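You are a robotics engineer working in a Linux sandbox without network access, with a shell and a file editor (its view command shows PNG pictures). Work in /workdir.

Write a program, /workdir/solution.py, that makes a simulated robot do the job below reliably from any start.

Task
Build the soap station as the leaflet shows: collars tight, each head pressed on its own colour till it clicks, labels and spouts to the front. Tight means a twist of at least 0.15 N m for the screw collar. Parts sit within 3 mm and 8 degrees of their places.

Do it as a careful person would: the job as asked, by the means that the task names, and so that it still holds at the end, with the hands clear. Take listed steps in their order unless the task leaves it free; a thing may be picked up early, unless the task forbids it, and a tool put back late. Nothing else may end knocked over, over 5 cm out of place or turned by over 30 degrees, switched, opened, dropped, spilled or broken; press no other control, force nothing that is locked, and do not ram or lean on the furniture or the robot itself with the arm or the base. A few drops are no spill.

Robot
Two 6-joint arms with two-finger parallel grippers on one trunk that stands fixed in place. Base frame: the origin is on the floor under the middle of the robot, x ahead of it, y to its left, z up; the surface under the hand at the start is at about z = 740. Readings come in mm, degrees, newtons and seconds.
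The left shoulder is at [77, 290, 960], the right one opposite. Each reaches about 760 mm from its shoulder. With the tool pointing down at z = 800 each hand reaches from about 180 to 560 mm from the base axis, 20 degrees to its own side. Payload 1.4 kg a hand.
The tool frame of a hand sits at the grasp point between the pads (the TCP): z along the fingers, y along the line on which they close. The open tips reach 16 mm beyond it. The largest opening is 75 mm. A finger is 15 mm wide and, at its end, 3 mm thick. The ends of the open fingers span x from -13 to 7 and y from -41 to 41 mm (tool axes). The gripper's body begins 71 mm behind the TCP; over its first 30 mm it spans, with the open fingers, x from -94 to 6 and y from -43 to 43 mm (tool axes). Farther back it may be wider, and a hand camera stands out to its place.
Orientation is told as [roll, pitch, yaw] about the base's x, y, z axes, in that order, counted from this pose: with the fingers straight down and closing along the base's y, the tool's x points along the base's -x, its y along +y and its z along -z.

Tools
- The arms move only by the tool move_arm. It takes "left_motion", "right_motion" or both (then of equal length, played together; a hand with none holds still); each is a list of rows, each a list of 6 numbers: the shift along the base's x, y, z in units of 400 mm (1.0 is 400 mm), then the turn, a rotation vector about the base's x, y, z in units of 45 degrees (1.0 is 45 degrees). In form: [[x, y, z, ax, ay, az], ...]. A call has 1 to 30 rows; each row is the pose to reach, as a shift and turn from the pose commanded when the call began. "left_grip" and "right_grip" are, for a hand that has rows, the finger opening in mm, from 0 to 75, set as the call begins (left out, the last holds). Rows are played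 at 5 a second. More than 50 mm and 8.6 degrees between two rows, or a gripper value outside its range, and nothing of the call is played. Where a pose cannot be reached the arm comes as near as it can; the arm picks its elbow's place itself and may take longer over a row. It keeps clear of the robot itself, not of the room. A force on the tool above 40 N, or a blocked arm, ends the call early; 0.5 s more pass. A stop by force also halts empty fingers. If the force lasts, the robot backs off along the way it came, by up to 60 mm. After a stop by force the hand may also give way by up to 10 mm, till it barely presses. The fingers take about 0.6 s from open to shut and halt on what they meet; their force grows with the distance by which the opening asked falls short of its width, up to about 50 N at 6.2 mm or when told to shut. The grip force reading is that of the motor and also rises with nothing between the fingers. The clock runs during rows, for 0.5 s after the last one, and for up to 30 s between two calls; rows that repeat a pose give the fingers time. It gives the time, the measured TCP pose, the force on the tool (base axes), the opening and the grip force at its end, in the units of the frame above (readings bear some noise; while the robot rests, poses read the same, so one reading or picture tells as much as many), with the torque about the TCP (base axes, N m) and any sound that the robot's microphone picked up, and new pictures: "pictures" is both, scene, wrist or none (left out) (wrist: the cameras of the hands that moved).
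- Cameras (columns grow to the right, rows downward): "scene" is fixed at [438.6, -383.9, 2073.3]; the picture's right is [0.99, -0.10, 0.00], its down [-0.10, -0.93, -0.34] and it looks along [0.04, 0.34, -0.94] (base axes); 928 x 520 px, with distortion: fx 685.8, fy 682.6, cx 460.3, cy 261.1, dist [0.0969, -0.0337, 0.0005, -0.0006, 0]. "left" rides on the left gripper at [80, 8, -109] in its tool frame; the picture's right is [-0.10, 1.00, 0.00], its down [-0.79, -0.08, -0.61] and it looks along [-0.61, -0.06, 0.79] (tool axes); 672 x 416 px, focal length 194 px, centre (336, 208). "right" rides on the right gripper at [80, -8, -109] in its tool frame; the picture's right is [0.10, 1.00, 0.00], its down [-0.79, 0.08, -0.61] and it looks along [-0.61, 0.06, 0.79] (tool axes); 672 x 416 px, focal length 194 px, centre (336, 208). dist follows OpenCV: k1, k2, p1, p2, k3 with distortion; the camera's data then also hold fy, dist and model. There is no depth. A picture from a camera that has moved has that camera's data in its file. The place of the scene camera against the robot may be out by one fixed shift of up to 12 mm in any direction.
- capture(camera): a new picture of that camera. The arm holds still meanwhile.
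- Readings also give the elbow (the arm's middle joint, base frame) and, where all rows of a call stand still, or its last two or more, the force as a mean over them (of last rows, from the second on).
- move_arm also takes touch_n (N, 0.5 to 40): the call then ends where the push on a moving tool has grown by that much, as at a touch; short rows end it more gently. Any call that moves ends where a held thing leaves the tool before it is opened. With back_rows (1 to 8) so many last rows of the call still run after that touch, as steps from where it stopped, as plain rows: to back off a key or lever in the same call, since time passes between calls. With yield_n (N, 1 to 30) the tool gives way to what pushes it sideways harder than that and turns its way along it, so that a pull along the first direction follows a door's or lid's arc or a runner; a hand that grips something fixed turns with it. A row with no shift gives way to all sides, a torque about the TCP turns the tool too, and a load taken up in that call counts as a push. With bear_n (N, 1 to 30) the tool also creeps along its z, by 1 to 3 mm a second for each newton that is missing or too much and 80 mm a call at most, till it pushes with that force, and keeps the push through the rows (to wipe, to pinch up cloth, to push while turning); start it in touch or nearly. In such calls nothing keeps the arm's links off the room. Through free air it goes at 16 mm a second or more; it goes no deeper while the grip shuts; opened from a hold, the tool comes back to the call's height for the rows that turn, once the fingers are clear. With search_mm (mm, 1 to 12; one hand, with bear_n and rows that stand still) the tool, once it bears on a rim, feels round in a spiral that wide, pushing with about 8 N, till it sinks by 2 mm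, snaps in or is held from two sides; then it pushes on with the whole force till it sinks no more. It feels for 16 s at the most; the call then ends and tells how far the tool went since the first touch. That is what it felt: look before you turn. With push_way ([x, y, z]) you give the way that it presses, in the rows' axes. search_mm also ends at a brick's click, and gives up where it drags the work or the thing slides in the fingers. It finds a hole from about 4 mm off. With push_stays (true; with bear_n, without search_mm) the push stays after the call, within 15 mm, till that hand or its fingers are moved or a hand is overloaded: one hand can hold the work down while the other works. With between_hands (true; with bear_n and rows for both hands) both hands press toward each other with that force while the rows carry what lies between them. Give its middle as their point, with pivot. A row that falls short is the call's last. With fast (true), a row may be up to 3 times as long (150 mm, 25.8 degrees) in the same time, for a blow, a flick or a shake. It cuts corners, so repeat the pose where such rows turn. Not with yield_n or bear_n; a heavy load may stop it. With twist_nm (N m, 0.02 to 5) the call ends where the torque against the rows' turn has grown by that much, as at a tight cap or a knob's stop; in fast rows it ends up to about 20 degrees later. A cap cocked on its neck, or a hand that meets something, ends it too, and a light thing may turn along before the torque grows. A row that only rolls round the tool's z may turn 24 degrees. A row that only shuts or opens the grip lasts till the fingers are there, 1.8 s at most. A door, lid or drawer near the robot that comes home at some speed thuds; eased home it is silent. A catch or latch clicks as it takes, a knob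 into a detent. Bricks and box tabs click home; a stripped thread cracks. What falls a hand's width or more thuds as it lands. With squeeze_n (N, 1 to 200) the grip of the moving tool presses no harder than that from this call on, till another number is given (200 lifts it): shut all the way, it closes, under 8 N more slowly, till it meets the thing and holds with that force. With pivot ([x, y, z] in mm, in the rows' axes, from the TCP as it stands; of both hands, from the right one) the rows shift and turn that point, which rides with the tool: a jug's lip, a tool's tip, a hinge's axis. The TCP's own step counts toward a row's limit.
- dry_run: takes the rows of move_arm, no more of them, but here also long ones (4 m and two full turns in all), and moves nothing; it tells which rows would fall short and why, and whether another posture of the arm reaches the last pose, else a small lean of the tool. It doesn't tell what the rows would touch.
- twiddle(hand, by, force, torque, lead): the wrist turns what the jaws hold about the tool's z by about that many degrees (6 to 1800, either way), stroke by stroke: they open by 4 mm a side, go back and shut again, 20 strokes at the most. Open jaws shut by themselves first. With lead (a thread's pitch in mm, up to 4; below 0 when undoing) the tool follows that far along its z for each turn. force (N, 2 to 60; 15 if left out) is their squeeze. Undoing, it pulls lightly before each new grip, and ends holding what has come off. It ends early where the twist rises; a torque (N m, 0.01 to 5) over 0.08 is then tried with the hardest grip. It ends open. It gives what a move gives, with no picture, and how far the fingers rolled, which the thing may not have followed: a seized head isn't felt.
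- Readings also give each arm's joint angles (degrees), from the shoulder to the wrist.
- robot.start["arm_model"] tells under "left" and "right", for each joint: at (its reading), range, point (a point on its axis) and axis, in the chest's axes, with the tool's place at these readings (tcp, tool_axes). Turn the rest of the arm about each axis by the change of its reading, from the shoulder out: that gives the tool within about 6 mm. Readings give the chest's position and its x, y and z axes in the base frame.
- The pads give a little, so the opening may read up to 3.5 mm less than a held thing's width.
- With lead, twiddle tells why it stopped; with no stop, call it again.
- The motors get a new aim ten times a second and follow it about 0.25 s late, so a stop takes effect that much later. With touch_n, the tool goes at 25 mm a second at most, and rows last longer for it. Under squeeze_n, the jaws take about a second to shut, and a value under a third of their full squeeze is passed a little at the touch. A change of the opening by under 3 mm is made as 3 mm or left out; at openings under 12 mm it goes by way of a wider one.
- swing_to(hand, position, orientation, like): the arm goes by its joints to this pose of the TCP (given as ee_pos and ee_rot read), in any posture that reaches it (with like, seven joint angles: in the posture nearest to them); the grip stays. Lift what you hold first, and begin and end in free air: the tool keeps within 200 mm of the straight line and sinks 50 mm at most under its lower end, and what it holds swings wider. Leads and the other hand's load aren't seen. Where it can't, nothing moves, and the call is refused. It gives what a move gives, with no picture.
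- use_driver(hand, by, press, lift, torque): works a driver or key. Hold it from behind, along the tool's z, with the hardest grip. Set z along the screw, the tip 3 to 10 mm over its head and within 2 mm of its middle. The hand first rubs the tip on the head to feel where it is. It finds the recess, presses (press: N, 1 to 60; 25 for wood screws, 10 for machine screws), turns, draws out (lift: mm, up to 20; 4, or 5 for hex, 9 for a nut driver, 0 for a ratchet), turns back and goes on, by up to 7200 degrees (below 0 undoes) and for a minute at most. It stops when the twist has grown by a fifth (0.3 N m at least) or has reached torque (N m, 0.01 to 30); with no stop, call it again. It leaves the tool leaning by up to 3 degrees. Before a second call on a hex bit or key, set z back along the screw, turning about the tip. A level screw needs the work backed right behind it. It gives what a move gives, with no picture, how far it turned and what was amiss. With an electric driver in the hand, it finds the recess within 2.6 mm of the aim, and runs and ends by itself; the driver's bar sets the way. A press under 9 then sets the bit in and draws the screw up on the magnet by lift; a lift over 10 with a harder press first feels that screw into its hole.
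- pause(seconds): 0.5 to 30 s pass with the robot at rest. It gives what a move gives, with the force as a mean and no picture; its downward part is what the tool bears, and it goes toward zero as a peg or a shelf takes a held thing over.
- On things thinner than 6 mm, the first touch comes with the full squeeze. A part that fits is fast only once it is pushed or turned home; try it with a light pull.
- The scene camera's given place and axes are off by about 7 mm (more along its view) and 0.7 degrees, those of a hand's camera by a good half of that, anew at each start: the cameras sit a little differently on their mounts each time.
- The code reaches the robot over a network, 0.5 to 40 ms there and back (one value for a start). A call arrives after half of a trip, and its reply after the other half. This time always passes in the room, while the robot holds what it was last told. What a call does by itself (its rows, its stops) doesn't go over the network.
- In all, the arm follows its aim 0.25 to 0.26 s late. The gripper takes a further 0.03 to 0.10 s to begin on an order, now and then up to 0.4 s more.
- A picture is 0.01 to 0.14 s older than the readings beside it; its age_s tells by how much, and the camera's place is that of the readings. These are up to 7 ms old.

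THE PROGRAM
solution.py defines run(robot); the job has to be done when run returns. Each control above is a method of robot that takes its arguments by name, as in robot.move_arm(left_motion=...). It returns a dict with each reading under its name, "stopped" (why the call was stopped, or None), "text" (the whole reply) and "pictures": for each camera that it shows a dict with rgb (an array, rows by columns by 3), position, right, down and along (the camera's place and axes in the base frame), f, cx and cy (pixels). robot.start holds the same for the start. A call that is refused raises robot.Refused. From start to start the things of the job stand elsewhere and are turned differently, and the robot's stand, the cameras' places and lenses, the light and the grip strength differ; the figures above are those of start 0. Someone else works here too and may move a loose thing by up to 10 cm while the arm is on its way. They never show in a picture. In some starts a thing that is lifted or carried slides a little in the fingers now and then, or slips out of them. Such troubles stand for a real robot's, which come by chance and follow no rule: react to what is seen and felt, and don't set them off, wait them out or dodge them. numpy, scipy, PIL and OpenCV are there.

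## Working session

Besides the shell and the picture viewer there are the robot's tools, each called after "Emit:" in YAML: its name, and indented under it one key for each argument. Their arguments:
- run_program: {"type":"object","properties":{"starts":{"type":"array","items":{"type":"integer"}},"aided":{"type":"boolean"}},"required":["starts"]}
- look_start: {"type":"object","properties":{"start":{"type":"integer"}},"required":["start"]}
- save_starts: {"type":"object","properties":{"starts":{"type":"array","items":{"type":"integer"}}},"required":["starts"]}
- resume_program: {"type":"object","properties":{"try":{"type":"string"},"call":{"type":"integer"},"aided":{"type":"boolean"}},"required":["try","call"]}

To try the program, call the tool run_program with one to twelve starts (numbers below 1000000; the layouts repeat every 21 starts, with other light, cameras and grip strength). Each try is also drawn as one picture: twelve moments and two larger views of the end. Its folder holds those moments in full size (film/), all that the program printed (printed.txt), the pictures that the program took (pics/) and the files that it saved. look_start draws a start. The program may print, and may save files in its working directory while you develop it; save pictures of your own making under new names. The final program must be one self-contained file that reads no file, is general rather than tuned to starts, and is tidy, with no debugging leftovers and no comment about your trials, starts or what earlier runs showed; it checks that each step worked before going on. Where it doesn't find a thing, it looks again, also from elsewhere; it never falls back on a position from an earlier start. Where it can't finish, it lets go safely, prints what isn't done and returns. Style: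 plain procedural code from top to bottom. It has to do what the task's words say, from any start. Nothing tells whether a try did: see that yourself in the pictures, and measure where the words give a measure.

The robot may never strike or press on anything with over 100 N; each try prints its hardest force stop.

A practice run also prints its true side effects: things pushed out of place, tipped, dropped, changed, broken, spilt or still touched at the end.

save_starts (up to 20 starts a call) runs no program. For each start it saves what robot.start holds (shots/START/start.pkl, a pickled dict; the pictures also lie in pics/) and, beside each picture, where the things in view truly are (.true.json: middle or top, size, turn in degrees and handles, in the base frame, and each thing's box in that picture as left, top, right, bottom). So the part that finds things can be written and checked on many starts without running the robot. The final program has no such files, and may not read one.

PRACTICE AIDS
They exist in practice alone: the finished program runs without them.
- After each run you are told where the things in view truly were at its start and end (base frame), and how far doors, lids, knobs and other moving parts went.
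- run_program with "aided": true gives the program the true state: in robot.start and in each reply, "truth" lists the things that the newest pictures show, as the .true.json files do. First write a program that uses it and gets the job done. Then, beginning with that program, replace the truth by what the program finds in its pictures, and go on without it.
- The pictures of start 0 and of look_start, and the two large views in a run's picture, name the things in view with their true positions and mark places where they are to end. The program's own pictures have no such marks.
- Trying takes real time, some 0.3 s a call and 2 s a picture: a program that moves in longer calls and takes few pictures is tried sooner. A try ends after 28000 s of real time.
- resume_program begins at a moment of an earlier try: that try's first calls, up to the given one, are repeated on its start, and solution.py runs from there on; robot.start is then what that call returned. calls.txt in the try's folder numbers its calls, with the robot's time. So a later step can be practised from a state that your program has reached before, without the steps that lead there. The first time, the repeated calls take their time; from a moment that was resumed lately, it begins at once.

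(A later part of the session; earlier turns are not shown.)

```bash
cd /workdir && cat src/50_motion.py src/55_survey.py
```

```text
# ---------------------------------------------------------------- keeping clear

def hand_points(hand, opening):
    return np.vstack([PALM_SKINS[hand]] + [FINGER_SKINS[side] + (0, side * opening / 2, 0) for side in (-1, 1)])


def arm_points(hand, T, points):
    """Points in the room, for the tool at this pose: first the given ones, in its axes, then some on the wrist and forearm."""
    q = joints_for(hand, T)[0] + ARMS[hand]['errors'][:6]
    wrist = T @ inverse(from_wrist(hand, q))
    return np.vstack([moved(T, points), moved(wrist, WRIST_SKIN), moved(wrist @ shift(-74) @ turn('y', -q[3]), FOREARM_SKIN)])


def gap_to(points, pose, bulk):
    """The least distance from points to a bulk at this pose; below zero they are inside."""
    local = moved(inverse(pose), points)
    least = np.inf
    for x, y, length, width, radius, bottom, top in bulk:
        u, v = np.abs(local[:, 0] - x) - length + radius, np.abs(local[:, 1] - y) - width + radius
        level = np.hypot(np.maximum(u, 0), np.maximum(v, 0)) + np.minimum(np.maximum(u, v), 0) - radius
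        height = np.maximum(bottom - local[:, 2], local[:, 2] - top)
        outside = np.hypot(np.maximum(level, 0), np.maximum(height, 0))
        least = min(least, (outside + np.minimum(np.maximum(level, height), 0)).min())
    return least


def clearance(points, without=()):
    """The least distance from points in the room to the things; 40 at the most."""
    low, high, least = points.min(0), points.max(0), 40.0
    for name, thing in THINGS.items():
        if name not in without and thing['hand'] is None and thing['pose'] is not None:
            place = thing['pose'][:3, 3]
            if math.hypot(*np.maximum(np.maximum(low - place, place - high), 0)) < thing['size'] + least:
                least = min(least, gap_to(points, thing['pose'], BULK[thing['kind']]))
    return least


def as_polar(hand, T):
    """A tool pose as azimuth and distance from the shoulder, height, yaw from the azimuth, lean and the closing line's slope."""
    x, y = T[:2, 3] - shoulder(hand)[:2, 3]
    azimuth = math.degrees(math.atan2(y, x))
    return np.array([azimuth, math.hypot(x, y), T[2, 3], wrapped(yaw_of(T) - azimuth),
                     math.degrees(math.atan2(-T[2, 0], -T[2, 2])), math.degrees(math.asin(np.clip(T[2, 1], -1, 1)))])


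def from_polar(hand, polar):
    azimuth, distance, z, yaw, lean, slope = polar
    x, y = moved(shoulder(hand) @ turn('z', azimuth), (distance, 0, 0))[:2]
    return shift(x, y, z) @ turn('z', azimuth + yaw) @ turn('x', slope) @ aim((0, 0, 0), 0, lean)


def polar_line(hand, a, b):
    """Poses from a to b, both polar, about 20 mm or 4 degrees apart."""
    change = b - a
    length = np.linalg.norm([math.radians(change[0]) * max(a[1], b[1]), change[1], change[2]])
    count = max(1, math.ceil(max(length / 20, np.abs([change[0] + change[3], *change[4:]]).sum() / 4)))
    return [from_polar(hand, a + change * (i + 1) / count) for i in range(count)]


def route(hand, start, goal, opening, load=None, level=False):
    """Poses that lead from start to goal within reach and clear of everything, or None.

    The load is points on what the hand holds; with level, it is not tipped on the way.
    Where it can, the way leads high, above anything that may have been put on the table unseen,
    and well inside the arm's range.
    """
    points = hand_points(hand, opening) if load is None else np.vstack([hand_points(hand, opening), load])

    def room(T):
        """The clearance at a pose, and the height above the table."""
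        there = arm_points(hand, T, points)
        return min(clearance(there), there[:, 2].min() - TABLE), there[:, 2].min() - TABLE

    def passable(T, high):
        """Near either end, less is asked: no more than there is at that end."""
        wanted = np.min([(2 + 6 * high, 18, 130 * high)]
                        + [np.add(there, (0.04 * high * max(0, apart(T, end) - 40) - 1, 0.15 * max(0, apart(T, end) - 20) - 1.5,
                                          max(0, math.dist(T[:2, 3], end[:2, 3]) - 15) - 2)) for end, *there in ends], axis=0)
        return leeway(hand, T) > wanted[0] and np.greater(room(T), wanted[1:]).all()

    def free(p, q, high=False):
        poses = polar_line(hand, p, q)
        return all(passable(T, high) for T in poses[::-4] + poses)

    def over(high):
        """A way up, across and down again."""
        for height, distance in itertools.product(np.arange(min(a[2], b[2]), 1060, 30), (800, 600, 530, 450)):
            way = [a] + [np.r_[end[0], min(end[1], distance), max(end[2], height), end[3:]] for end in (a, b)] + [b]
            if all(free(way[i], way[i + 1], high) for i in (1, 0, 2)):
                return way
        return None

    def grow(tree, target):
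        """Add a branch towards the target to a list of (polar pose, way to it)."""
        node, way = min(tree, key=lambda item: np.linalg.norm((item[0] - target) * weights))
        share = min(1.0, 120 / (np.linalg.norm((target - node) * weights) + 1e-6))
        new = node + (target - node) * share
        if free(node, new):
            tree.append((new, way + [new]))
            return share == 1 or grow(tree, target)
        return False

    def roundabout():
        """A way found by growing trees from both ends until they meet."""
        low = np.r_[min(a[0], b[0]) - 35, 200, 800, -140, np.minimum(a, b)[4:] - (0 if level else 20, 0)]
        top = np.r_[max(a[0], b[0]) + 35, 680, 1090, 140, np.maximum(a, b)[4:] + (0 if level else 25, 0)]
        trees, chance = ([(a, [a])], [(b, [b])]), np.random.default_rng(0)
        for attempt in range(700):
            this, other = trees[attempt % 2], trees[1 - attempt % 2]
            size = len(this)
            target = chance.uniform(low, top)
            if attempt % 3 == 0:
                target = this[0][0] + (target - this[0][0]) * chance.random(6) / 2
            grow(this, np.minimum(target, (np.inf,) * 4 + (95, np.inf)))
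            if len(this) > size and grow(other, this[-1][0]):
                return trees[0][-1][1] + trees[1][-1][1][-2::-1]
        return None

    ends = [(end, leeway(hand, end), *room(end)) for end in (start, goal)]
    a, b, weights = as_polar(hand, start), as_polar(hand, goal), np.array([7, 1, 1, 2, 3.5, 3.5])
    high_way = [a, b] if free(a, b, True) else over(True)
    way = high_way or over(False) or roundabout()
    if way is None:
        return None
    poses, at = [], 0
    while at < len(way) - 1:
        to = next(i for i in range(len(way) - 1, at, -1) if i == at + 1 or free(way[at], way[i], bool(high_way)))
        poses, at = poses + polar_line(hand, way[at], way[to]), to
    return poses


# ---------------------------------------------------------------- moving

PARKING = (30, 260, 1000, 0, 0)
WRIST_STIFFNESS = 240.0   # N mm for each degree


def as_row(start, T):
    return np.r_[(T[:3, 3] - start[:3, 3]) / 400, untwist(T @ inverse(start))[:3] / 45]


def command_for(hand, T):
    """The pose to command so that the tool truly comes to this one."""
    command = shoulder(hand) @ forward(hand, joints_for(hand, T)[0])
    trim = ARMS[hand]['trim']
    return shift(*command[:3, 3]) @ twist(trim) @ shift(*-command[:3, 3]) @ command


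def play(hand, poses, grip=None, rest=0, **options):
    """Move the tool through these poses, then rest for some rows."""
    commands = [command_for(hand, T) for T in poses]
    if grip is not None:
        options[hand + '_grip'], ARMS[hand]['shut'] = float(grip), grip == 0
    return send(hand, commands + (commands[-1:] or [ARMS[hand]['command']]) * rest, **options)


def in_steps(commands):
    """The poses after the first, with more between them where a step is too long for one row."""
    steps = []
    for before, command in zip(commands, commands[1:]):
        row = as_row(before, command)
        count = max(1, math.ceil(max(np.linalg.norm(row[:3]) * 400 / 45, np.linalg.norm(row[3:]) * 45 / 8.2)))
        steps += [shift(*(before[:3, 3] + row[:3] * 400 * share)) @ twist(np.r_[row[3:] * 45 * share, 0, 0, 0])
                  @ shift(*-before[:3, 3]) @ before for share in np.arange(1, count + 1) / count]
    return steps


def dropped(hand):
    """Note that a hand no longer holds its thing, and give the trouble to raise."""
    thing = THINGS[ARMS[hand]['held']]
    thing.update(hand=None, base=None, seat=None, pose=None, last=tool(hand) @ inverse(ARMS[hand]['grasp']))
    ARMS[hand].update(held=None, grasp=None)
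    return Trouble(f"the {thing['name']} slipped out of the fingers")


def send(hand, commands, may_stop=False, **options):
    """Give the arm rows for these commanded poses. Gives why it stopped, if it may, or None."""
    arm = ARMS[hand]
    while commands:
        commands = in_steps([arm['command']] + commands)
        rows = [as_row(arm['command'], command) for command in commands[:30]]
        rows = list(itertools.takewhile(lambda row: np.linalg.norm(row[3:]) < 3.7, rows))
        try:
            reply = JOB['reply'] = JOB['robot'].move_arm(**{hand + '_motion': [row.tolist() for row in rows]}, **options)
        except JOB['robot'].Refused as refusal:
            raise Trouble(f'a move of the {hand} hand was refused: {refusal}') from None
        arm['command'], commands = commands[len(rows) - 1], commands[len(rows):]
        if reply['stopped'] or 'out of reach' in reply['text']:
            arm['command'], arm['trim'] = read_pose(hand), np.zeros(6)
        if arm['held'] and 'left the tool' in str(reply['stopped']):
            raise dropped(hand)
        if reply['stopped'] and not may_stop:
            raise Trouble(f"the {hand} hand was stopped: {reply['stopped']}")
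        if reply['stopped']:
            return reply['stopped']
    return None


def meets_body(hand, poses):
    """Ask the robot whether its own body is in the way of these poses, which lead on from where the tool is."""
    some = poses[::-math.ceil(len(poses) / 30)][::-1]
    rows = [as_row(ARMS[hand]['command'], command_for(hand, T)).tolist() for T in some]
    try:
        return "robot's body" in JOB['robot'].dry_run(**{hand + '_motion': rows})['text']
    except JOB['robot'].Refused:
        return False


def glide(hand, T, speed=12.0, **options):
    """Move straight to a pose, gently at both ends, at about this many mm a row."""
    arm = ARMS[hand]
    start = true_pose(hand, backward(hand, inverse(shoulder(hand)) @ arm['command'])[0], arm['errors'])
    start = shift(*start[:3, 3]) @ inverse(twist(arm['trim'])) @ shift(*-start[:3, 3]) @ start
    change = untwist(inverse(start) @ T)
    bend = np.abs(joints_for(hand, T)[0] - joints_for(hand, start)[0]).max()
    count = 3 + int(max(np.linalg.norm(change[3:]), 3 * np.linalg.norm(change[:3]), 2.5 * bend) / speed)
    return play(hand, [start @ twist(change * (1 - math.cos(math.pi * (i + 1) / count)) / 2) for i in range(count)], **options)


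def shortfall(hand, T):
    """The turn and shift, in the room's axes, that the tool lacks to this pose."""
    row = as_row(tool(hand), T)
    return np.r_[row[3:] * 45, row[:3] * 400]


def nudge(hand, T, **options):
    """A short, gentle move."""
    before = ARMS[hand]['command']
    change = untwist(inverse(before) @ command_for(hand, T))
    return send(hand, [before @ twist(change * share) for share in (0.15, 0.5, 0.85, 1)], **options)


def steer(hand, T):
    """Make up for what the soft joints fall short of this pose, in the moves to come."""
    limit = np.repeat((3.0, 12.0), 3)
    ARMS[hand]['trim'] = np.clip(ARMS[hand]['trim'] + shortfall(hand, T) * (0.3, 0.3, 0.3, 0.5, 0.5, 0.3), -limit, limit)


def braced(hand, T, push):
    """The pose to aim at so that the soft wrist gives way to this one when the tool pushes down."""
    q = joints_for(hand, T)[0]
    levers = np.array([(forward(hand, q + step) - forward(hand, q))[2, 3] for step in np.eye(6)[3:]]) / math.radians(1)
    return true_pose(hand, q - np.r_[0, 0, 0, push * levers / WRIST_STIFFNESS], ARMS[hand]['errors'])


def descend(hand, T, start=12):
    """Come down to this pose in short, even steps, steering on the way, so that friction keeps its direction."""
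    glide(hand, raised(T, start + 3), 8)
    nudge(hand, raised(T, start))
    for height in range(start, 0, -3):
        steer(hand, raised(T, height))
        nudge(hand, raised(T, height - 3))


def load_points(hand):
    """Points on what the hand holds, in the tool's axes."""
    arm = ARMS[hand]
    return moved(inverse(arm['grasp']), THINGS[arm['held']]['skin']) if arm['held'] else None


def post(hand, azimuth, distance, z, yaw, lean):
    """A pose given for the left hand, or its mirror image for the right one."""
    return from_polar(hand, (azimuth * SIDE[hand], distance, z, yaw * SIDE[hand], lean, 0))


def paced(hand, poses):
    """Cut a line of close poses into legs, with a pose for each row: no joint turns fast, and each leg's ends are gentle."""
    joints = np.array([joints_for(hand, T)[0] for T in poses])
    due = np.r_[0, np.cumsum(np.maximum(np.abs(np.diff(joints, axis=0)).max(1) / 8, 0.5))]
    legs = math.ceil(due[-1] / 18)
    rows = np.arange(int(due[-1] / legs) + 4)
    gone = np.cumsum(np.minimum(1, np.minimum((rows + 1) / 2, (len(rows) - rows) / 5)))
    along = interp1d(due / due[-1], joints, axis=0)
    return [[true_pose(hand, q, ARMS[hand]['errors']) for q in along((leg + gone / gone[-1]) / legs)] for leg in range(legs)]


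def travel(hand, goal, grip=None, alone=True):
    """Go to a pose round whatever is in the way, with the other hand parked."""
    if alone:
        park('left' if hand == 'right' else 'right')
    arm = ARMS[hand]
    opening = max(JOB['reply'][hand + '_opening'], grip or 0)
    level = bool(arm['held']) and THINGS[arm['held']]['kind'] in ('bottle', 'bar')
    poses = route(hand, tool(hand), goal, opening, load_points(hand), level)
    if poses is None:
        raise Trouble(f'the {hand} hand has no free way')
    arm['trim'] = np.zeros(6)
    stopped = any(play(hand, leg, grip, may_stop=True) for leg in paced(hand, [tool(hand)] + poses))
    if apart(tool(hand), goal) > (15 if stopped else 30):
        raise Trouble(f'the {hand} hand does not get to its place')


def park(hand):
    if apart(tool(hand), post(hand, *PARKING)) > 40:
        travel(hand, post(hand, *PARKING), alone=False)


def look(hand):
    """A view from a hand's camera, once the arm has stopped swinging."""
    for _ in range(5):
        before, JOB['reply'] = read_pose(hand), JOB['robot'].pause(seconds=0.5)
        if apart(before, read_pose(hand)) < 1.2:
            break
    return make_view(hand, JOB['robot'].capture(camera=hand)['pictures'][hand])


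def in_sight(hand, T, point):
    """Whether a point is within the camera's picture with the tool at this pose."""
    view = make_view(hand, JOB['robot'].start['pictures'][hand])
    return in_picture(view, moved(inverse(T @ ARMS[hand]['mount']), point))


def begin(robot):
    JOB.update(robot=robot, reply=robot.start)
    THINGS.clear()
    add_thing('stand', 'stand', np.eye(4))
    for hand in SIDE:
        picture = robot.start['pictures'][hand]
        eye = shift(*picture['position'])
        eye[:3, :3] = Rotation.from_matrix(np.array([picture['right'], picture['down'], picture['along']]).T).as_matrix()
        ARMS[hand] = dict(mount=inverse(read_pose(hand)) @ eye, command=read_pose(hand), trim=np.zeros(6),
                          held=None, grasp=None, shut=False)
        set_errors(hand, np.zeros(18))
# ---------------------------------------------------------------- looking round

# Where each hand takes its first pictures: azimuth, distance, height, yaw and lean.
SURVEY = ((-35, 300, 970, 0, 10), (-25, 380, 980, 0, 40), (-30, 380, 950, 40, 0), (-35, 410, 950, -50, 8),
          (0, 330, 960, -70, 15), (25, 380, 970, -90, 10), (10, 360, 990, 0, 35), (-10, 380, 970, 95, 10), PARKING)


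def views_from(places):
    """A view from each of these (hand, tool pose) that there is a way to."""
    for hand, T in places:
        try:
            travel(hand, T, 75)
        except Trouble:
            continue
        yield look(hand)


def survey_views():
    return list(views_from((hand, post(hand, *place)) for hand in SIDE for place in SURVEY))


def vantages(point, hands):
    """(hand, tool pose, camera's place) for the views that can be had of a point."""
    options = []
    for hand, yaw, lean, aside in itertools.product(hands, range(0, 360, 20), (0, -20, 20, 40, 55), (0, -150, 150)):
        T = aim(point, yaw, lean) @ shift(-20, aside, -170 + abs(aside) / 2)
        T = raised(T, max(0, TABLE + 165 - T[2, 3]))
        if leeway(hand, T) > 8 and clearance(arm_points(hand, T, hand_points(hand, 75))) > 25:
            options.append((hand, T, (T @ ARMS[hand]['mount'])[:3, 3]))
    return options


def views_of(point, hands=tuple(SIDE), count=5, side=None, steep=False):
    """New views of a point, each from as far as can be from those before. They may be asked from a side or from above."""
    options, eyes = vantages(point, hands), []
    if steep:
        options = [item for item in options if slant(item[1] @ DOWN) < 30] or options
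    if side is not None:
        options = [item for item in options if (item[2] - point) @ side > 0.45 * math.dist(item[2], point) + 20]
    for _ in range(min(count, len(options))):
        hand, T, eye = options.pop(int(np.argmax([
            min((math.dist(eye, other) for other in eyes), default=0) - apart(T, tool(hand)) / 4 for hand, T, eye in options])))
        eyes.append(eye)
        yield from views_from([(hand, T)])


def good_fits(views, guesses, **options):
    """(view, fit of the holder) for those of one hand's views in which the holder fits well."""
    fits = [(view, fit_thing(view, THINGS['holder'], on_table(guess, 3, 1), guess, **options))
            for view, guess in zip(views, guesses)]
    usual = np.percentile([result['share'] for _, result in fits], 80)
    return [(view, result) for view, result in fits if result['share'] > max(0.3, 0.72 * usual) and result['length'] > 40]


def gauge(views):
    """Find the holder, and by it the errors of both arms. Tells whether that worked."""
    def own(hand):
        return [view for view in views if view['hand'] == hand]

    def sightings(hand):
        return good_fits(own(hand), itertools.repeat(holder['pose']), slide=9, sway=(1, 4))

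    holder = add_thing('holder', 'holder')
    seen = {hand: [(candidates(holder, [view], shift(), 1, reach=450) or [(0, shift())])[0] for view in own(hand)]
            for hand in SIDE}
    best, first = max(seen['left'] + seen['right'], key=lambda item: item[0])[1], []
    for hand in SIDE:
        guesses = [turned_like(pose, best) if apart(pose, best) < 70 else best for _, pose in seen[hand]]
        first.append(good_fits(own(hand), guesses, slide=18, sway=(3, 10)))
    if min(map(len, first)) < 2:
        return False
    holder['pose'] = best
    calibrate_arms(first[0] + first[1])
    find_leaflet(views)
    for hand in SIDE:
        views.extend(views_of(raised(holder['pose'], 40)[:3, 3], [hand], 8 - len(sightings(hand))))
    calibrate_arms(sightings('left') + sightings('right'))
    set_pose(holder, holder['pose'])
    return True


def find_leaflet(views):
    """The leaflet is only something to keep clear of."""
    THINGS.pop('leaflet', None)
    leaflet = add_thing('leaflet', 'leaflet')
    for score, pose in candidates(leaflet, views, shift(), 1):
        if score > 0.45:
            set_pose(leaflet, pose)
    if leaflet['pose'] is None:
        del THINGS['leaflet']


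def make_sure_of_front(thing, views):
    """Tell the front from these views and, while it is in doubt, from views of the two likeliest sides."""
    find_front(thing, views)
    sides = [-(thing['pose'] @ turn('z', k * SYMMETRY[thing['kind']]))[:3, 1] for k in np.argsort(-thing['votes'])[:2]]
    middle = moved(thing['pose'], (0, 0, 45))
    more = itertools.chain(*(views_of(middle, count=2, side=side) for side in sides))
    while front_in_doubt(thing) and (view := next(more, None)):
        find_front(thing, [view])
    if thing['kind'] == 'holder' and front_in_doubt(thing):
        raise Stuck("the front of the holder can't be told")


def search(thing, views):
    """Look for a thing, in these views and in more, round where it last was and then all over the table."""
    if thing['last'] is not None:
        views += views_of((*thing['last'][:2, 3], TABLE + 20), count=4, steep=True)
        find(thing, views, 9, centre=thing['last'][:2, 3], reach=250)
    if thing['pose'] is None:
        find(thing, views, 9)
    if thing['pose'] is None:
        for place in ((750, 300), (750, -100), (500, -500), (250, -200), (250, 200), (500, 550)):
            views += views_of((*place, TABLE), count=2, steep=True)
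        if not find(thing, views, 9):
            raise Stuck(f"the {thing['name']} is nowhere to be seen")
    if thing['kind'] in ('holder', 'bottle'):
        make_sure_of_front(thing, views)


def on_the_table():
    """The things of the job that are neither held nor set on another one."""
    return [thing for thing in THINGS.values()
            if thing['kind'] in ('holder', 'block', *RESTS) and thing['base'] is None and thing['hand'] is None]


def look_round():
    """Make sure that everything on the table is where it is taken to be, and look for what is not."""
    views = survey_views()
    for thing in on_the_table():
        best = [] if thing['pose'] is None else clearest(views, thing, thing['pose'], 2)
        if best and all(is_gone(view, thing) for view in best):
            set_pose(thing, None)
    for thing in on_the_table():
        if thing['pose'] is None:
            search(thing, list(views))


def survey():
    """Find everything that the job needs."""
    views = survey_views()
    for hand in SIDE:
        calibrate_mount(hand, [view for view in views if view['hand'] == hand])
    if not gauge(views):
        for place in ((350, 200), (350, -200), (550, 0)):
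            for hand in SIDE:
                views += views_of((*place, TABLE), [hand], 2)
        if not gauge(views):
            raise Stuck('the holder is nowhere to be seen')
    find_leaflet(views)
    block = add_thing('block', 'block')
    for number in (1, 2, 3):
        set_seat(add_thing(f'insert {number}', 'insert'), block, shift(60 * (number - 2), 0, 100.5))
    loose = ([block, add_thing('bar', 'bar')]
             + [add_thing(f'{colour} {kind}', kind, None, colour) for kind in ('bottle', 'head') for colour in COLOURS]
             + [add_thing(f'collar {number}', 'collar') for number in (1, 2, 3)])
    for thing in loose:
        find(thing, views)
    for thing in [THINGS['holder']] + loose:
        if thing['pose'] is None:
            search(thing, survey_views())
        elif thing['kind'] in ('holder', 'bottle'):
            make_sure_of_front(thing, views)
    JOB['places'] = [thing['pose'][:2, 3] for thing in loose] + [
        (THINGS['holder']['pose'][:2, 3] + JOB['robot'].start[hand + '_ee_pos'][:2]) / 2 for hand in SIDE]
```

```bash
cd /workdir && cat src/60_plan.py; cat tmp/q.py
```

```text
# ---------------------------------------------------------------- choosing a grip

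LEANS = (0, 10, -10, 20, -20, 30, -30, 40, -40, 50, 60, 70, 78, 85)
LIFT = dict(bottle=70, bar=45, insert=108, collar=35, head=35)      # straight up from where it is taken
HOVER = dict(bottle=36, bar=42, insert=104, collar=60, head=40)     # where it is lined up, above its seat
ENTRY = dict(bottle=27, bar=31, insert=32, collar=32, head=13)      # just short of the narrow part of the way
SHORT = dict(bottle=0, bar=12, insert=0, collar=10, head=0)         # where it is let go


def lifted(T, by):
    """A pose raised straight up or, close to the robot's stand, up and away from it."""
    return shift(0.8 * by * (T[0, 3] < 215), 0, by) @ T


def grip_at(point, yaw, lean, width, cost=0.0, floor=None, skew=0, tilt=0, depth=8.0):
    """A way to take a thing: the tool's pose on it before the fingers shut, and once they hold it.

    The fingertips reach past the point by the depth; with a floor, they come down to that height.
    Fingers that shut askew turn the thing square to them.
    """
    T = shift(*point) @ turn('x', tilt) @ aim((0, 0, 0), yaw, lean) @ shift(z=depth - 16)
    if floor is not None:
        T = raised(T, floor - moved(T, [(-7, 0, 17), (7.5, 0, 17)])[:, 2].min())
    return dict(pose=shift(*point) @ turn('z', skew) @ inverse(shift(*point)) @ T, held=T, width=width, skew=skew, tilt=tilt,
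                opening=min(75.0, width + 16 + abs(skew) * 0.6),
                cost=cost + 0.1 * abs(lean) + 0.8 * abs(skew) + 0.8 * abs(tilt))


def grips_at_rest(rest, point, yaws, width, floor):
    """Ways to take a thing that rests otherwise than upright. The point and the floor are told from the table."""
    return [dict(grip, pose=inverse(rest) @ grip['pose'], held=inverse(rest) @ grip['held'])
            for grip in (grip_at(point, yaw, lean, width, 40, floor, depth=5) for yaw in yaws for lean in LEANS[:10])]


def grips(kind):
    """The ways to take a thing, in its own axes.

    A head that is upside down is taken above its disc; one that lies on its side, from its back to the tip of its spout.
    """
    around, origin = range(0, 360, 15), (0, 0, 0)
    if kind == 'bottle':
        return ([grip_at((0, 0, 68), yaw, lean, 48) for yaw in range(0, 360, 90) for lean in LEANS]
                + [grip_at(origin, yaw, lean, 24, 5, 93.5) for yaw in around for lean in LEANS])
    if kind == 'bar':
        return [grip_at((x, 0, 0), yaw, lean, 42, abs(x) / 3 + 10 * (floor > 0), floor, skew, tilt)
                for x in (0, -25, 25) for yaw in (0, 180) for skew in (0, -10, 10, -18, 18, -26, 26)
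                for lean in (0, 15, -15, 30, -30, 38, 45, 50) for floor, tilt in ((-5, 0), (3, 0), (0.5, -16), (0.5, 16))]
    if kind == 'insert':
        return ([grip_at(origin, yaw, lean, 13, 0, 4.5) for yaw in range(0, 360, 10) for lean in LEANS]
                + [grip_at(origin, yaw, 85, 13, 20, 4.5, depth=3.5) for yaw in range(0, 360, 10)]
                + [grip for x in (15, -11) for grip in grips_at_rest(RESTS[kind][0], (x, 0, 0), (0, 180), 13, 4)])
    _, upside_down, *sides = RESTS[kind]
    if kind == 'collar':
        return ([grip_at(origin, yaw, lean, 33, 0, 4.5) for yaw in around for lean in LEANS[:11]]
                + grips_at_rest(upside_down, origin, around, 33, 4.5))
    return ([grip_at(origin, yaw, lean, 27, abs(wrapped(yaw - 90, 180)) / 15, 4.5) for yaw in around
             for lean in LEANS[:11] if abs(wrapped(yaw - 90, 180)) <= 45]
            + grips_at_rest(upside_down, origin, around, 23, 10)
            + [grip for rest in sides for grip in grips_at_rest(rest, (moved(rest, (0, 0, 14.5))[0], -13, 0), (0, 180), 52.5, 3)])


def suits(thing, pose, grip):
    """Whether a grip is meant for a thing that rests like this: it does not come from below, and it closes level."""
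    T = pose @ grip['held']
    return T[2, 2] < 0 and (abs(T[2, 1]) < 0.2 or thing['kind'] == 'bar')


def reach_cost(hand, T, lift):
    least = min(leeway(hand, T), leeway(hand, lifted(T, lift)))
    return 0.02 * max(0, 22 - least) ** 2 if least > 0.5 else math.inf


def room_cost(hand, thing, pose, grasp, lift, opening):
    """How cramped the hand is on a thing at this pose, and on the way up."""
    points, *higher = (arm_points(hand, lifted(pose @ grasp, up), hand_points(hand, opening)) for up in (0, lift / 2, lift))
    palm = points[:len(PALM_SKINS[hand])]
    least = min(palm[:, 2].min() - TABLE - 5, gap_to(palm, pose, BULK[thing['kind']]),
                *(clearance(some, [thing['name']]) for some in (points, *higher)))
    if least < 2.5 or points[:, 2].min() < TABLE + 2.5 or gap_to(points, pose, BULK[thing['kind']]) < 1.5:
        return math.inf
    return 0.15 * max(0, 12 - least) ** 2


def grip_cost(hand, thing, pose, grip, use):
    """How awkward a grip is to 'take', to 'leave' or to 'fit' a thing at this pose; infinite if it can't be used."""
    kind = thing['kind']
    low, high = (SHORT[kind], HOVER[kind]) if use == 'fit' else (0, LIFT[kind])
    grasp, opening = (grip['pose'], grip['opening']) if use == 'take' else (grip['held'], grip['width'] + 10)
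    cost = reach_cost(hand, raised(pose @ grasp, low), high - low)
    if cost < math.inf:
        cost += room_cost(hand, thing, raised(pose, low), grasp, high - low, opening)
    if cost < math.inf and use == 'take' and grip['skew']:
        turned = moved(pose @ grasp @ inverse(grip['held']), thing['skin'])
        cost += math.inf if clearance(turned, [thing['name'], 'rest']) < 8 else 0
    if cost < math.inf and use == 'take' and kind == 'bar':   # the shut fingers must not catch a bottle below it
        least = clearance(moved(pose @ grip['held'], hand_points(hand, grip['width'])), ['bar', 'rest'])
        cost += math.inf if least < 3 else 2 * max(0, 8 - least) ** 2
    if cost < math.inf and use == 'fit':   # the wrist needs room to make up for a swing between the fingers
        cost += 10 * any(leeway(hand, raised(pose @ grasp, low) @ turn('y', swing)) < 0 for swing in (-5, 5))
    if kind == 'bar' and use == 'fit':   # it lies askew in a tilted hand, and hides the holder from one that leans far
        cost += 3 * abs(grip['tilt']) + 1.5 * max(0, slant(grasp @ DOWN) - 28)
    return cost


def goals_like(thing, goal):
    """The poses in which a thing is as good as at this goal."""
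    period = dict(bar=180, insert=10, collar=15).get(thing['kind'], 360)
    return [goal @ turn('z', yaw) for yaw in range(0, 360, period)]


def grips_for(thing, poses):
    """(hand, number) for the grips that suit a thing at all of these poses."""
    return [(hand, number) for number, grip in enumerate(GRIPS[thing['kind']])
            if all(suits(thing, pose, grip) for pose in poses) for hand in SIDE]


def best_grips(options):
    return list(dict.fromkeys(option[1:3] for option in options))[:100]


def usable(thing, poses, use, among=None):
    """(cost, hand, number of the grip, pose) for the grips that work on a thing at any of these poses, best first.

    The choice may be narrowed to some (hand, number) pairs. A grip that is like one tried before counts as worse.
    """
    found, costs = [], {}
    for (hand, number), pose in itertools.product(grips_for(thing, poses[:1]) if among is None else among, poses):
        grip = GRIPS[thing['kind']][number]
        T = pose @ grip['pose' if use == 'take' else 'held']
        key = hand, grip['width'], (np.round(T, 3) + 0.0).tobytes()
        if key not in costs:
            costs[key] = grip_cost(hand, thing, pose, grip, use) + 4 * sum(
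                hand == other and np.linalg.norm(untwist(inverse(T) @ tried)[:3]) < 25 for other, tried in thing['tried'])
        if costs[key] < math.inf:
            found.append((costs[key] + grip['cost'] / 2, hand, number, pose))
    return sorted(found, key=lambda item: item[0])


def carries(thing, takes, puts):
    """The plans that join a way of taking a thing to a way of putting it, best first."""
    ends = {}
    for cost, hand, number, goal in puts:
        ends.setdefault((hand, number), []).append((cost, goal))
    plans = [dict(cost=cost + more + np.linalg.norm(untwist(inverse(start) @ goal)[:3]) / 400, hand=hand, number=number,
                  grip=GRIPS[thing['kind']][number], start=start, goal=goal)
             for cost, hand, number, start in takes for more, goal in ends.get((hand, number), ())]
    return sorted(plans, key=lambda plan: plan['cost'])


def can_approach(hand, thing, T, opening):
    """Whether there is a way to a tool pose on a thing. Near the robot's own body, the robot is asked."""
    way = route(hand, tool(hand), lifted(T, LIFT[thing['kind']]), opening)
    near = gap_to(moved(T, hand_points(hand, opening)), np.eye(4), BULK['stand']) < 60
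    return way is not None and not (near and meets_body(hand, way + [T]))


def has_way(thing, plan):
    hand, kind, grip = plan['hand'], thing['kind'], plan['grip']
    T = plan['start'] @ grip['pose']
    if not can_approach(hand, thing, T, grip['opening']):
        return False
    thing['hand'] = hand
    way = route(hand, lifted(T, LIFT[kind]), raised(plan['goal'] @ grip['held'], HOVER[kind]),
                grip['width'], moved(inverse(grip['held']), thing['skin']), kind in ('bottle', 'bar'))
    thing['hand'] = None
    return way is not None


def first_with_way(thing, plans):
    """The first of these plans that can be carried out, trying each tool pose once and only so many."""
    failed = []
    for plan in plans:
        T = plan['start'] @ plan['grip']['pose']
        if len(failed) < 12 and not any(np.allclose(T, other, atol=0.01) for other in failed):
            if has_way(thing, plan):
                return plan
            failed.append(T)
    return None


def free_spots(thing, rest):
    """For each of a few places where a thing can be set down to rest in this way, the poses that it may have there.

    They lie among the other things, and so on the table. The bar is laid on the bottles' necks, between its holes.
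    """
    if thing['kind'] == 'bar':
        return [[THINGS['holder']['pose'] @ shift(x, 0, FLOOR + NECK_TOP) @ turn('z', yaw)
                 for x in (-PITCH / 2, PITCH / 2) for yaw in (0, 180)]]
    known = np.array([other['last'][:2, 3] for other in THINGS.values() if other['kind'] not in ('stand', 'leaflet')])
    sides = ConvexHull(np.vstack([known, JOB['places']])).equations
    spots = []
    for x, y in itertools.product(range(260, 640, 20), range(-440, 441, 20)):
        if (sides @ (x, y, 1)).max() < 10:
            room = min(gap_to(np.array([(x, y, TABLE + z) for z in (5, 110)]), other['pose'], BULK[other['kind']])
                       for other in THINGS.values() if other is not thing and other['pose'] is not None)
            spots.append((min(room, 110) - abs(math.hypot(x - 60, abs(y) - 300) - 380) / 8, x, y))
    chosen = []
    for _, x, y in sorted(spots, reverse=True):
        if all(math.dist((x, y), other) > 90 for other in chosen):
            chosen.append((x, y))
    return [[pose for pose in (shift(x, y, TABLE) @ turn('z', yaw) @ rest for yaw in range(0, 360, 30))
             if clearance(moved(pose, thing['skin']), [thing['name']]) > 15] for x, y in chosen[:6]]


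def plan_relay(thing, takes, puts, rest):
    """The best plan for setting a thing down such that it can then be carried to its goal, or None."""
    best = None
    for poses in free_spots(thing, rest):
        retakes, leaves = usable(thing, poses, 'take', best_grips(puts)), usable(thing, poses, 'leave', best_grips(takes))
        onward = {id(plan['start']): plan['cost'] for plan in carries(thing, retakes, puts)[::-1]}
        plans = [dict(plan, cost=plan['cost'] + onward[id(plan['goal'])], relay=True)
                 for plan in carries(thing, takes, leaves) if id(plan['goal']) in onward]
        plan = first_with_way(thing, sorted(plans, key=lambda plan: plan['cost']))
        if plan and (best is None or plan['cost'] < best['cost']):
            best = plan
        if best and best['cost'] < takes[0][0] + puts[0][0] + 6:
            break
    return best


def plan_righting(thing):
    """How to give a thing a quarter turn towards upright, or else to bring it to where that can be done."""
    pose, rests, puts = thing['pose'], RESTS[thing['kind']], []
    starts = goals_like(thing, pose) if slant(pose) > 135 else [pose]
    for rest in rests:
        if abs(slant(pose) - slant(rest) - 90) < 45:
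            puts += usable(thing, sum(free_spots(thing, rest), []), 'leave', grips_for(thing, [pose, rest]))
    puts.sort(key=lambda option: option[0])
    plan = first_with_way(thing, carries(thing, usable(thing, starts, 'take', best_grips(puts)), puts))
    if plan is None and puts:
        alike = [rest @ turn('z', yaw) for rest in rests for yaw in range(0, 360, SYMMETRY.get(thing['kind'], 360))]
        return plan_relay(thing, usable(thing, [pose], 'take'), puts, max(alike, key=lambda rest: rest[2, :3] @ pose[2, :3]))
    return plan and dict(plan, relay=True)


def plan_carry(thing, goal):
    """How to bring a thing to its goal: straight there or, where that is awkward, first to a better place."""
    if thing['kind'] in ('bottle', 'collar', 'head') and slant(thing['pose']) > 45:
        return plan_righting(thing)
    takes, puts = usable(thing, [thing['pose']], 'take'), usable(thing, goals_like(thing, goal), 'fit')
    if not takes or not puts:
        return None
    plan = first_with_way(thing, carries(thing, takes, puts))
    needed = plan is None or front_in_doubt(thing)
    if needed or (plan['cost'] > takes[0][0] + puts[0][0] + 15 and thing['kind'] != 'insert'):
        relay = plan_relay(thing, takes, puts, RESTS[thing['kind']][0])
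        if relay and (needed or relay['cost'] + 8 < plan['cost']):
            return relay
    return plan


GRIPS = {kind: grips(kind) for kind in LIFT}
exec(open('/workdir/tmp/d6.py').read().split('if __name__')[0]);VERBOSE[0]=False;fit_things=_fit_things
meets_body=lambda h,p:False
for s,st,a,b,name,x in ((4,453,453,522,'insert 1',75),(9,87,87,156,'teal bottle',75),(16,509,509,578,'insert 1',-75)):
  run=f'runs/054_start{s}';C=load(run);state(run,st);thing=THINGS[name]
  for A in ARMS.values(): A.update(held=None,grasp=None)
  views=[view_at(C,n,kw['camera']) for n,nm,kw,r in C if a<n<b and nm=='capture'];print(s,len(views),thing['last'][:2,3])
  c=corners_of(thing['shape']);mid=(c.min(0)+c.max(0))/2;t0=time.time()
  M=sorted(matches(thing,views,RESTS[thing['kind']][-1],centre=thing['last'][:2,3],reach=250),key=lambda m:-m[0])
  for m,p in M[:5]: print('   ',round(m,3),moved(p,mid),round(yaw_of(p)),round(slant(p)))
  print(round(time.time()-t0))
  if M:
    set_pose(thing,M[0][1]);thing['votes']=np.array([9.,0,0,0]);thing['tried']=[]
    for k in range(4):
        p=plan_carry(thing,THINGS['holder']['pose']@shift(x,0,SEATS[thing['kind']]))
        if p is None: print('   NONE');break
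        print('   ',p['hand'],'relay' in p,round(p['cost']),'w',p['grip']['width'],'take',as_polar(p['hand'],p['start']@p['grip']['pose']),'put',as_polar(p['hand'],p['goal']@p['grip']['held']),'slant',round(slant(p['goal'])))
        if 'relay' not in p: break
        set_pose(thing,p['goal'])
```

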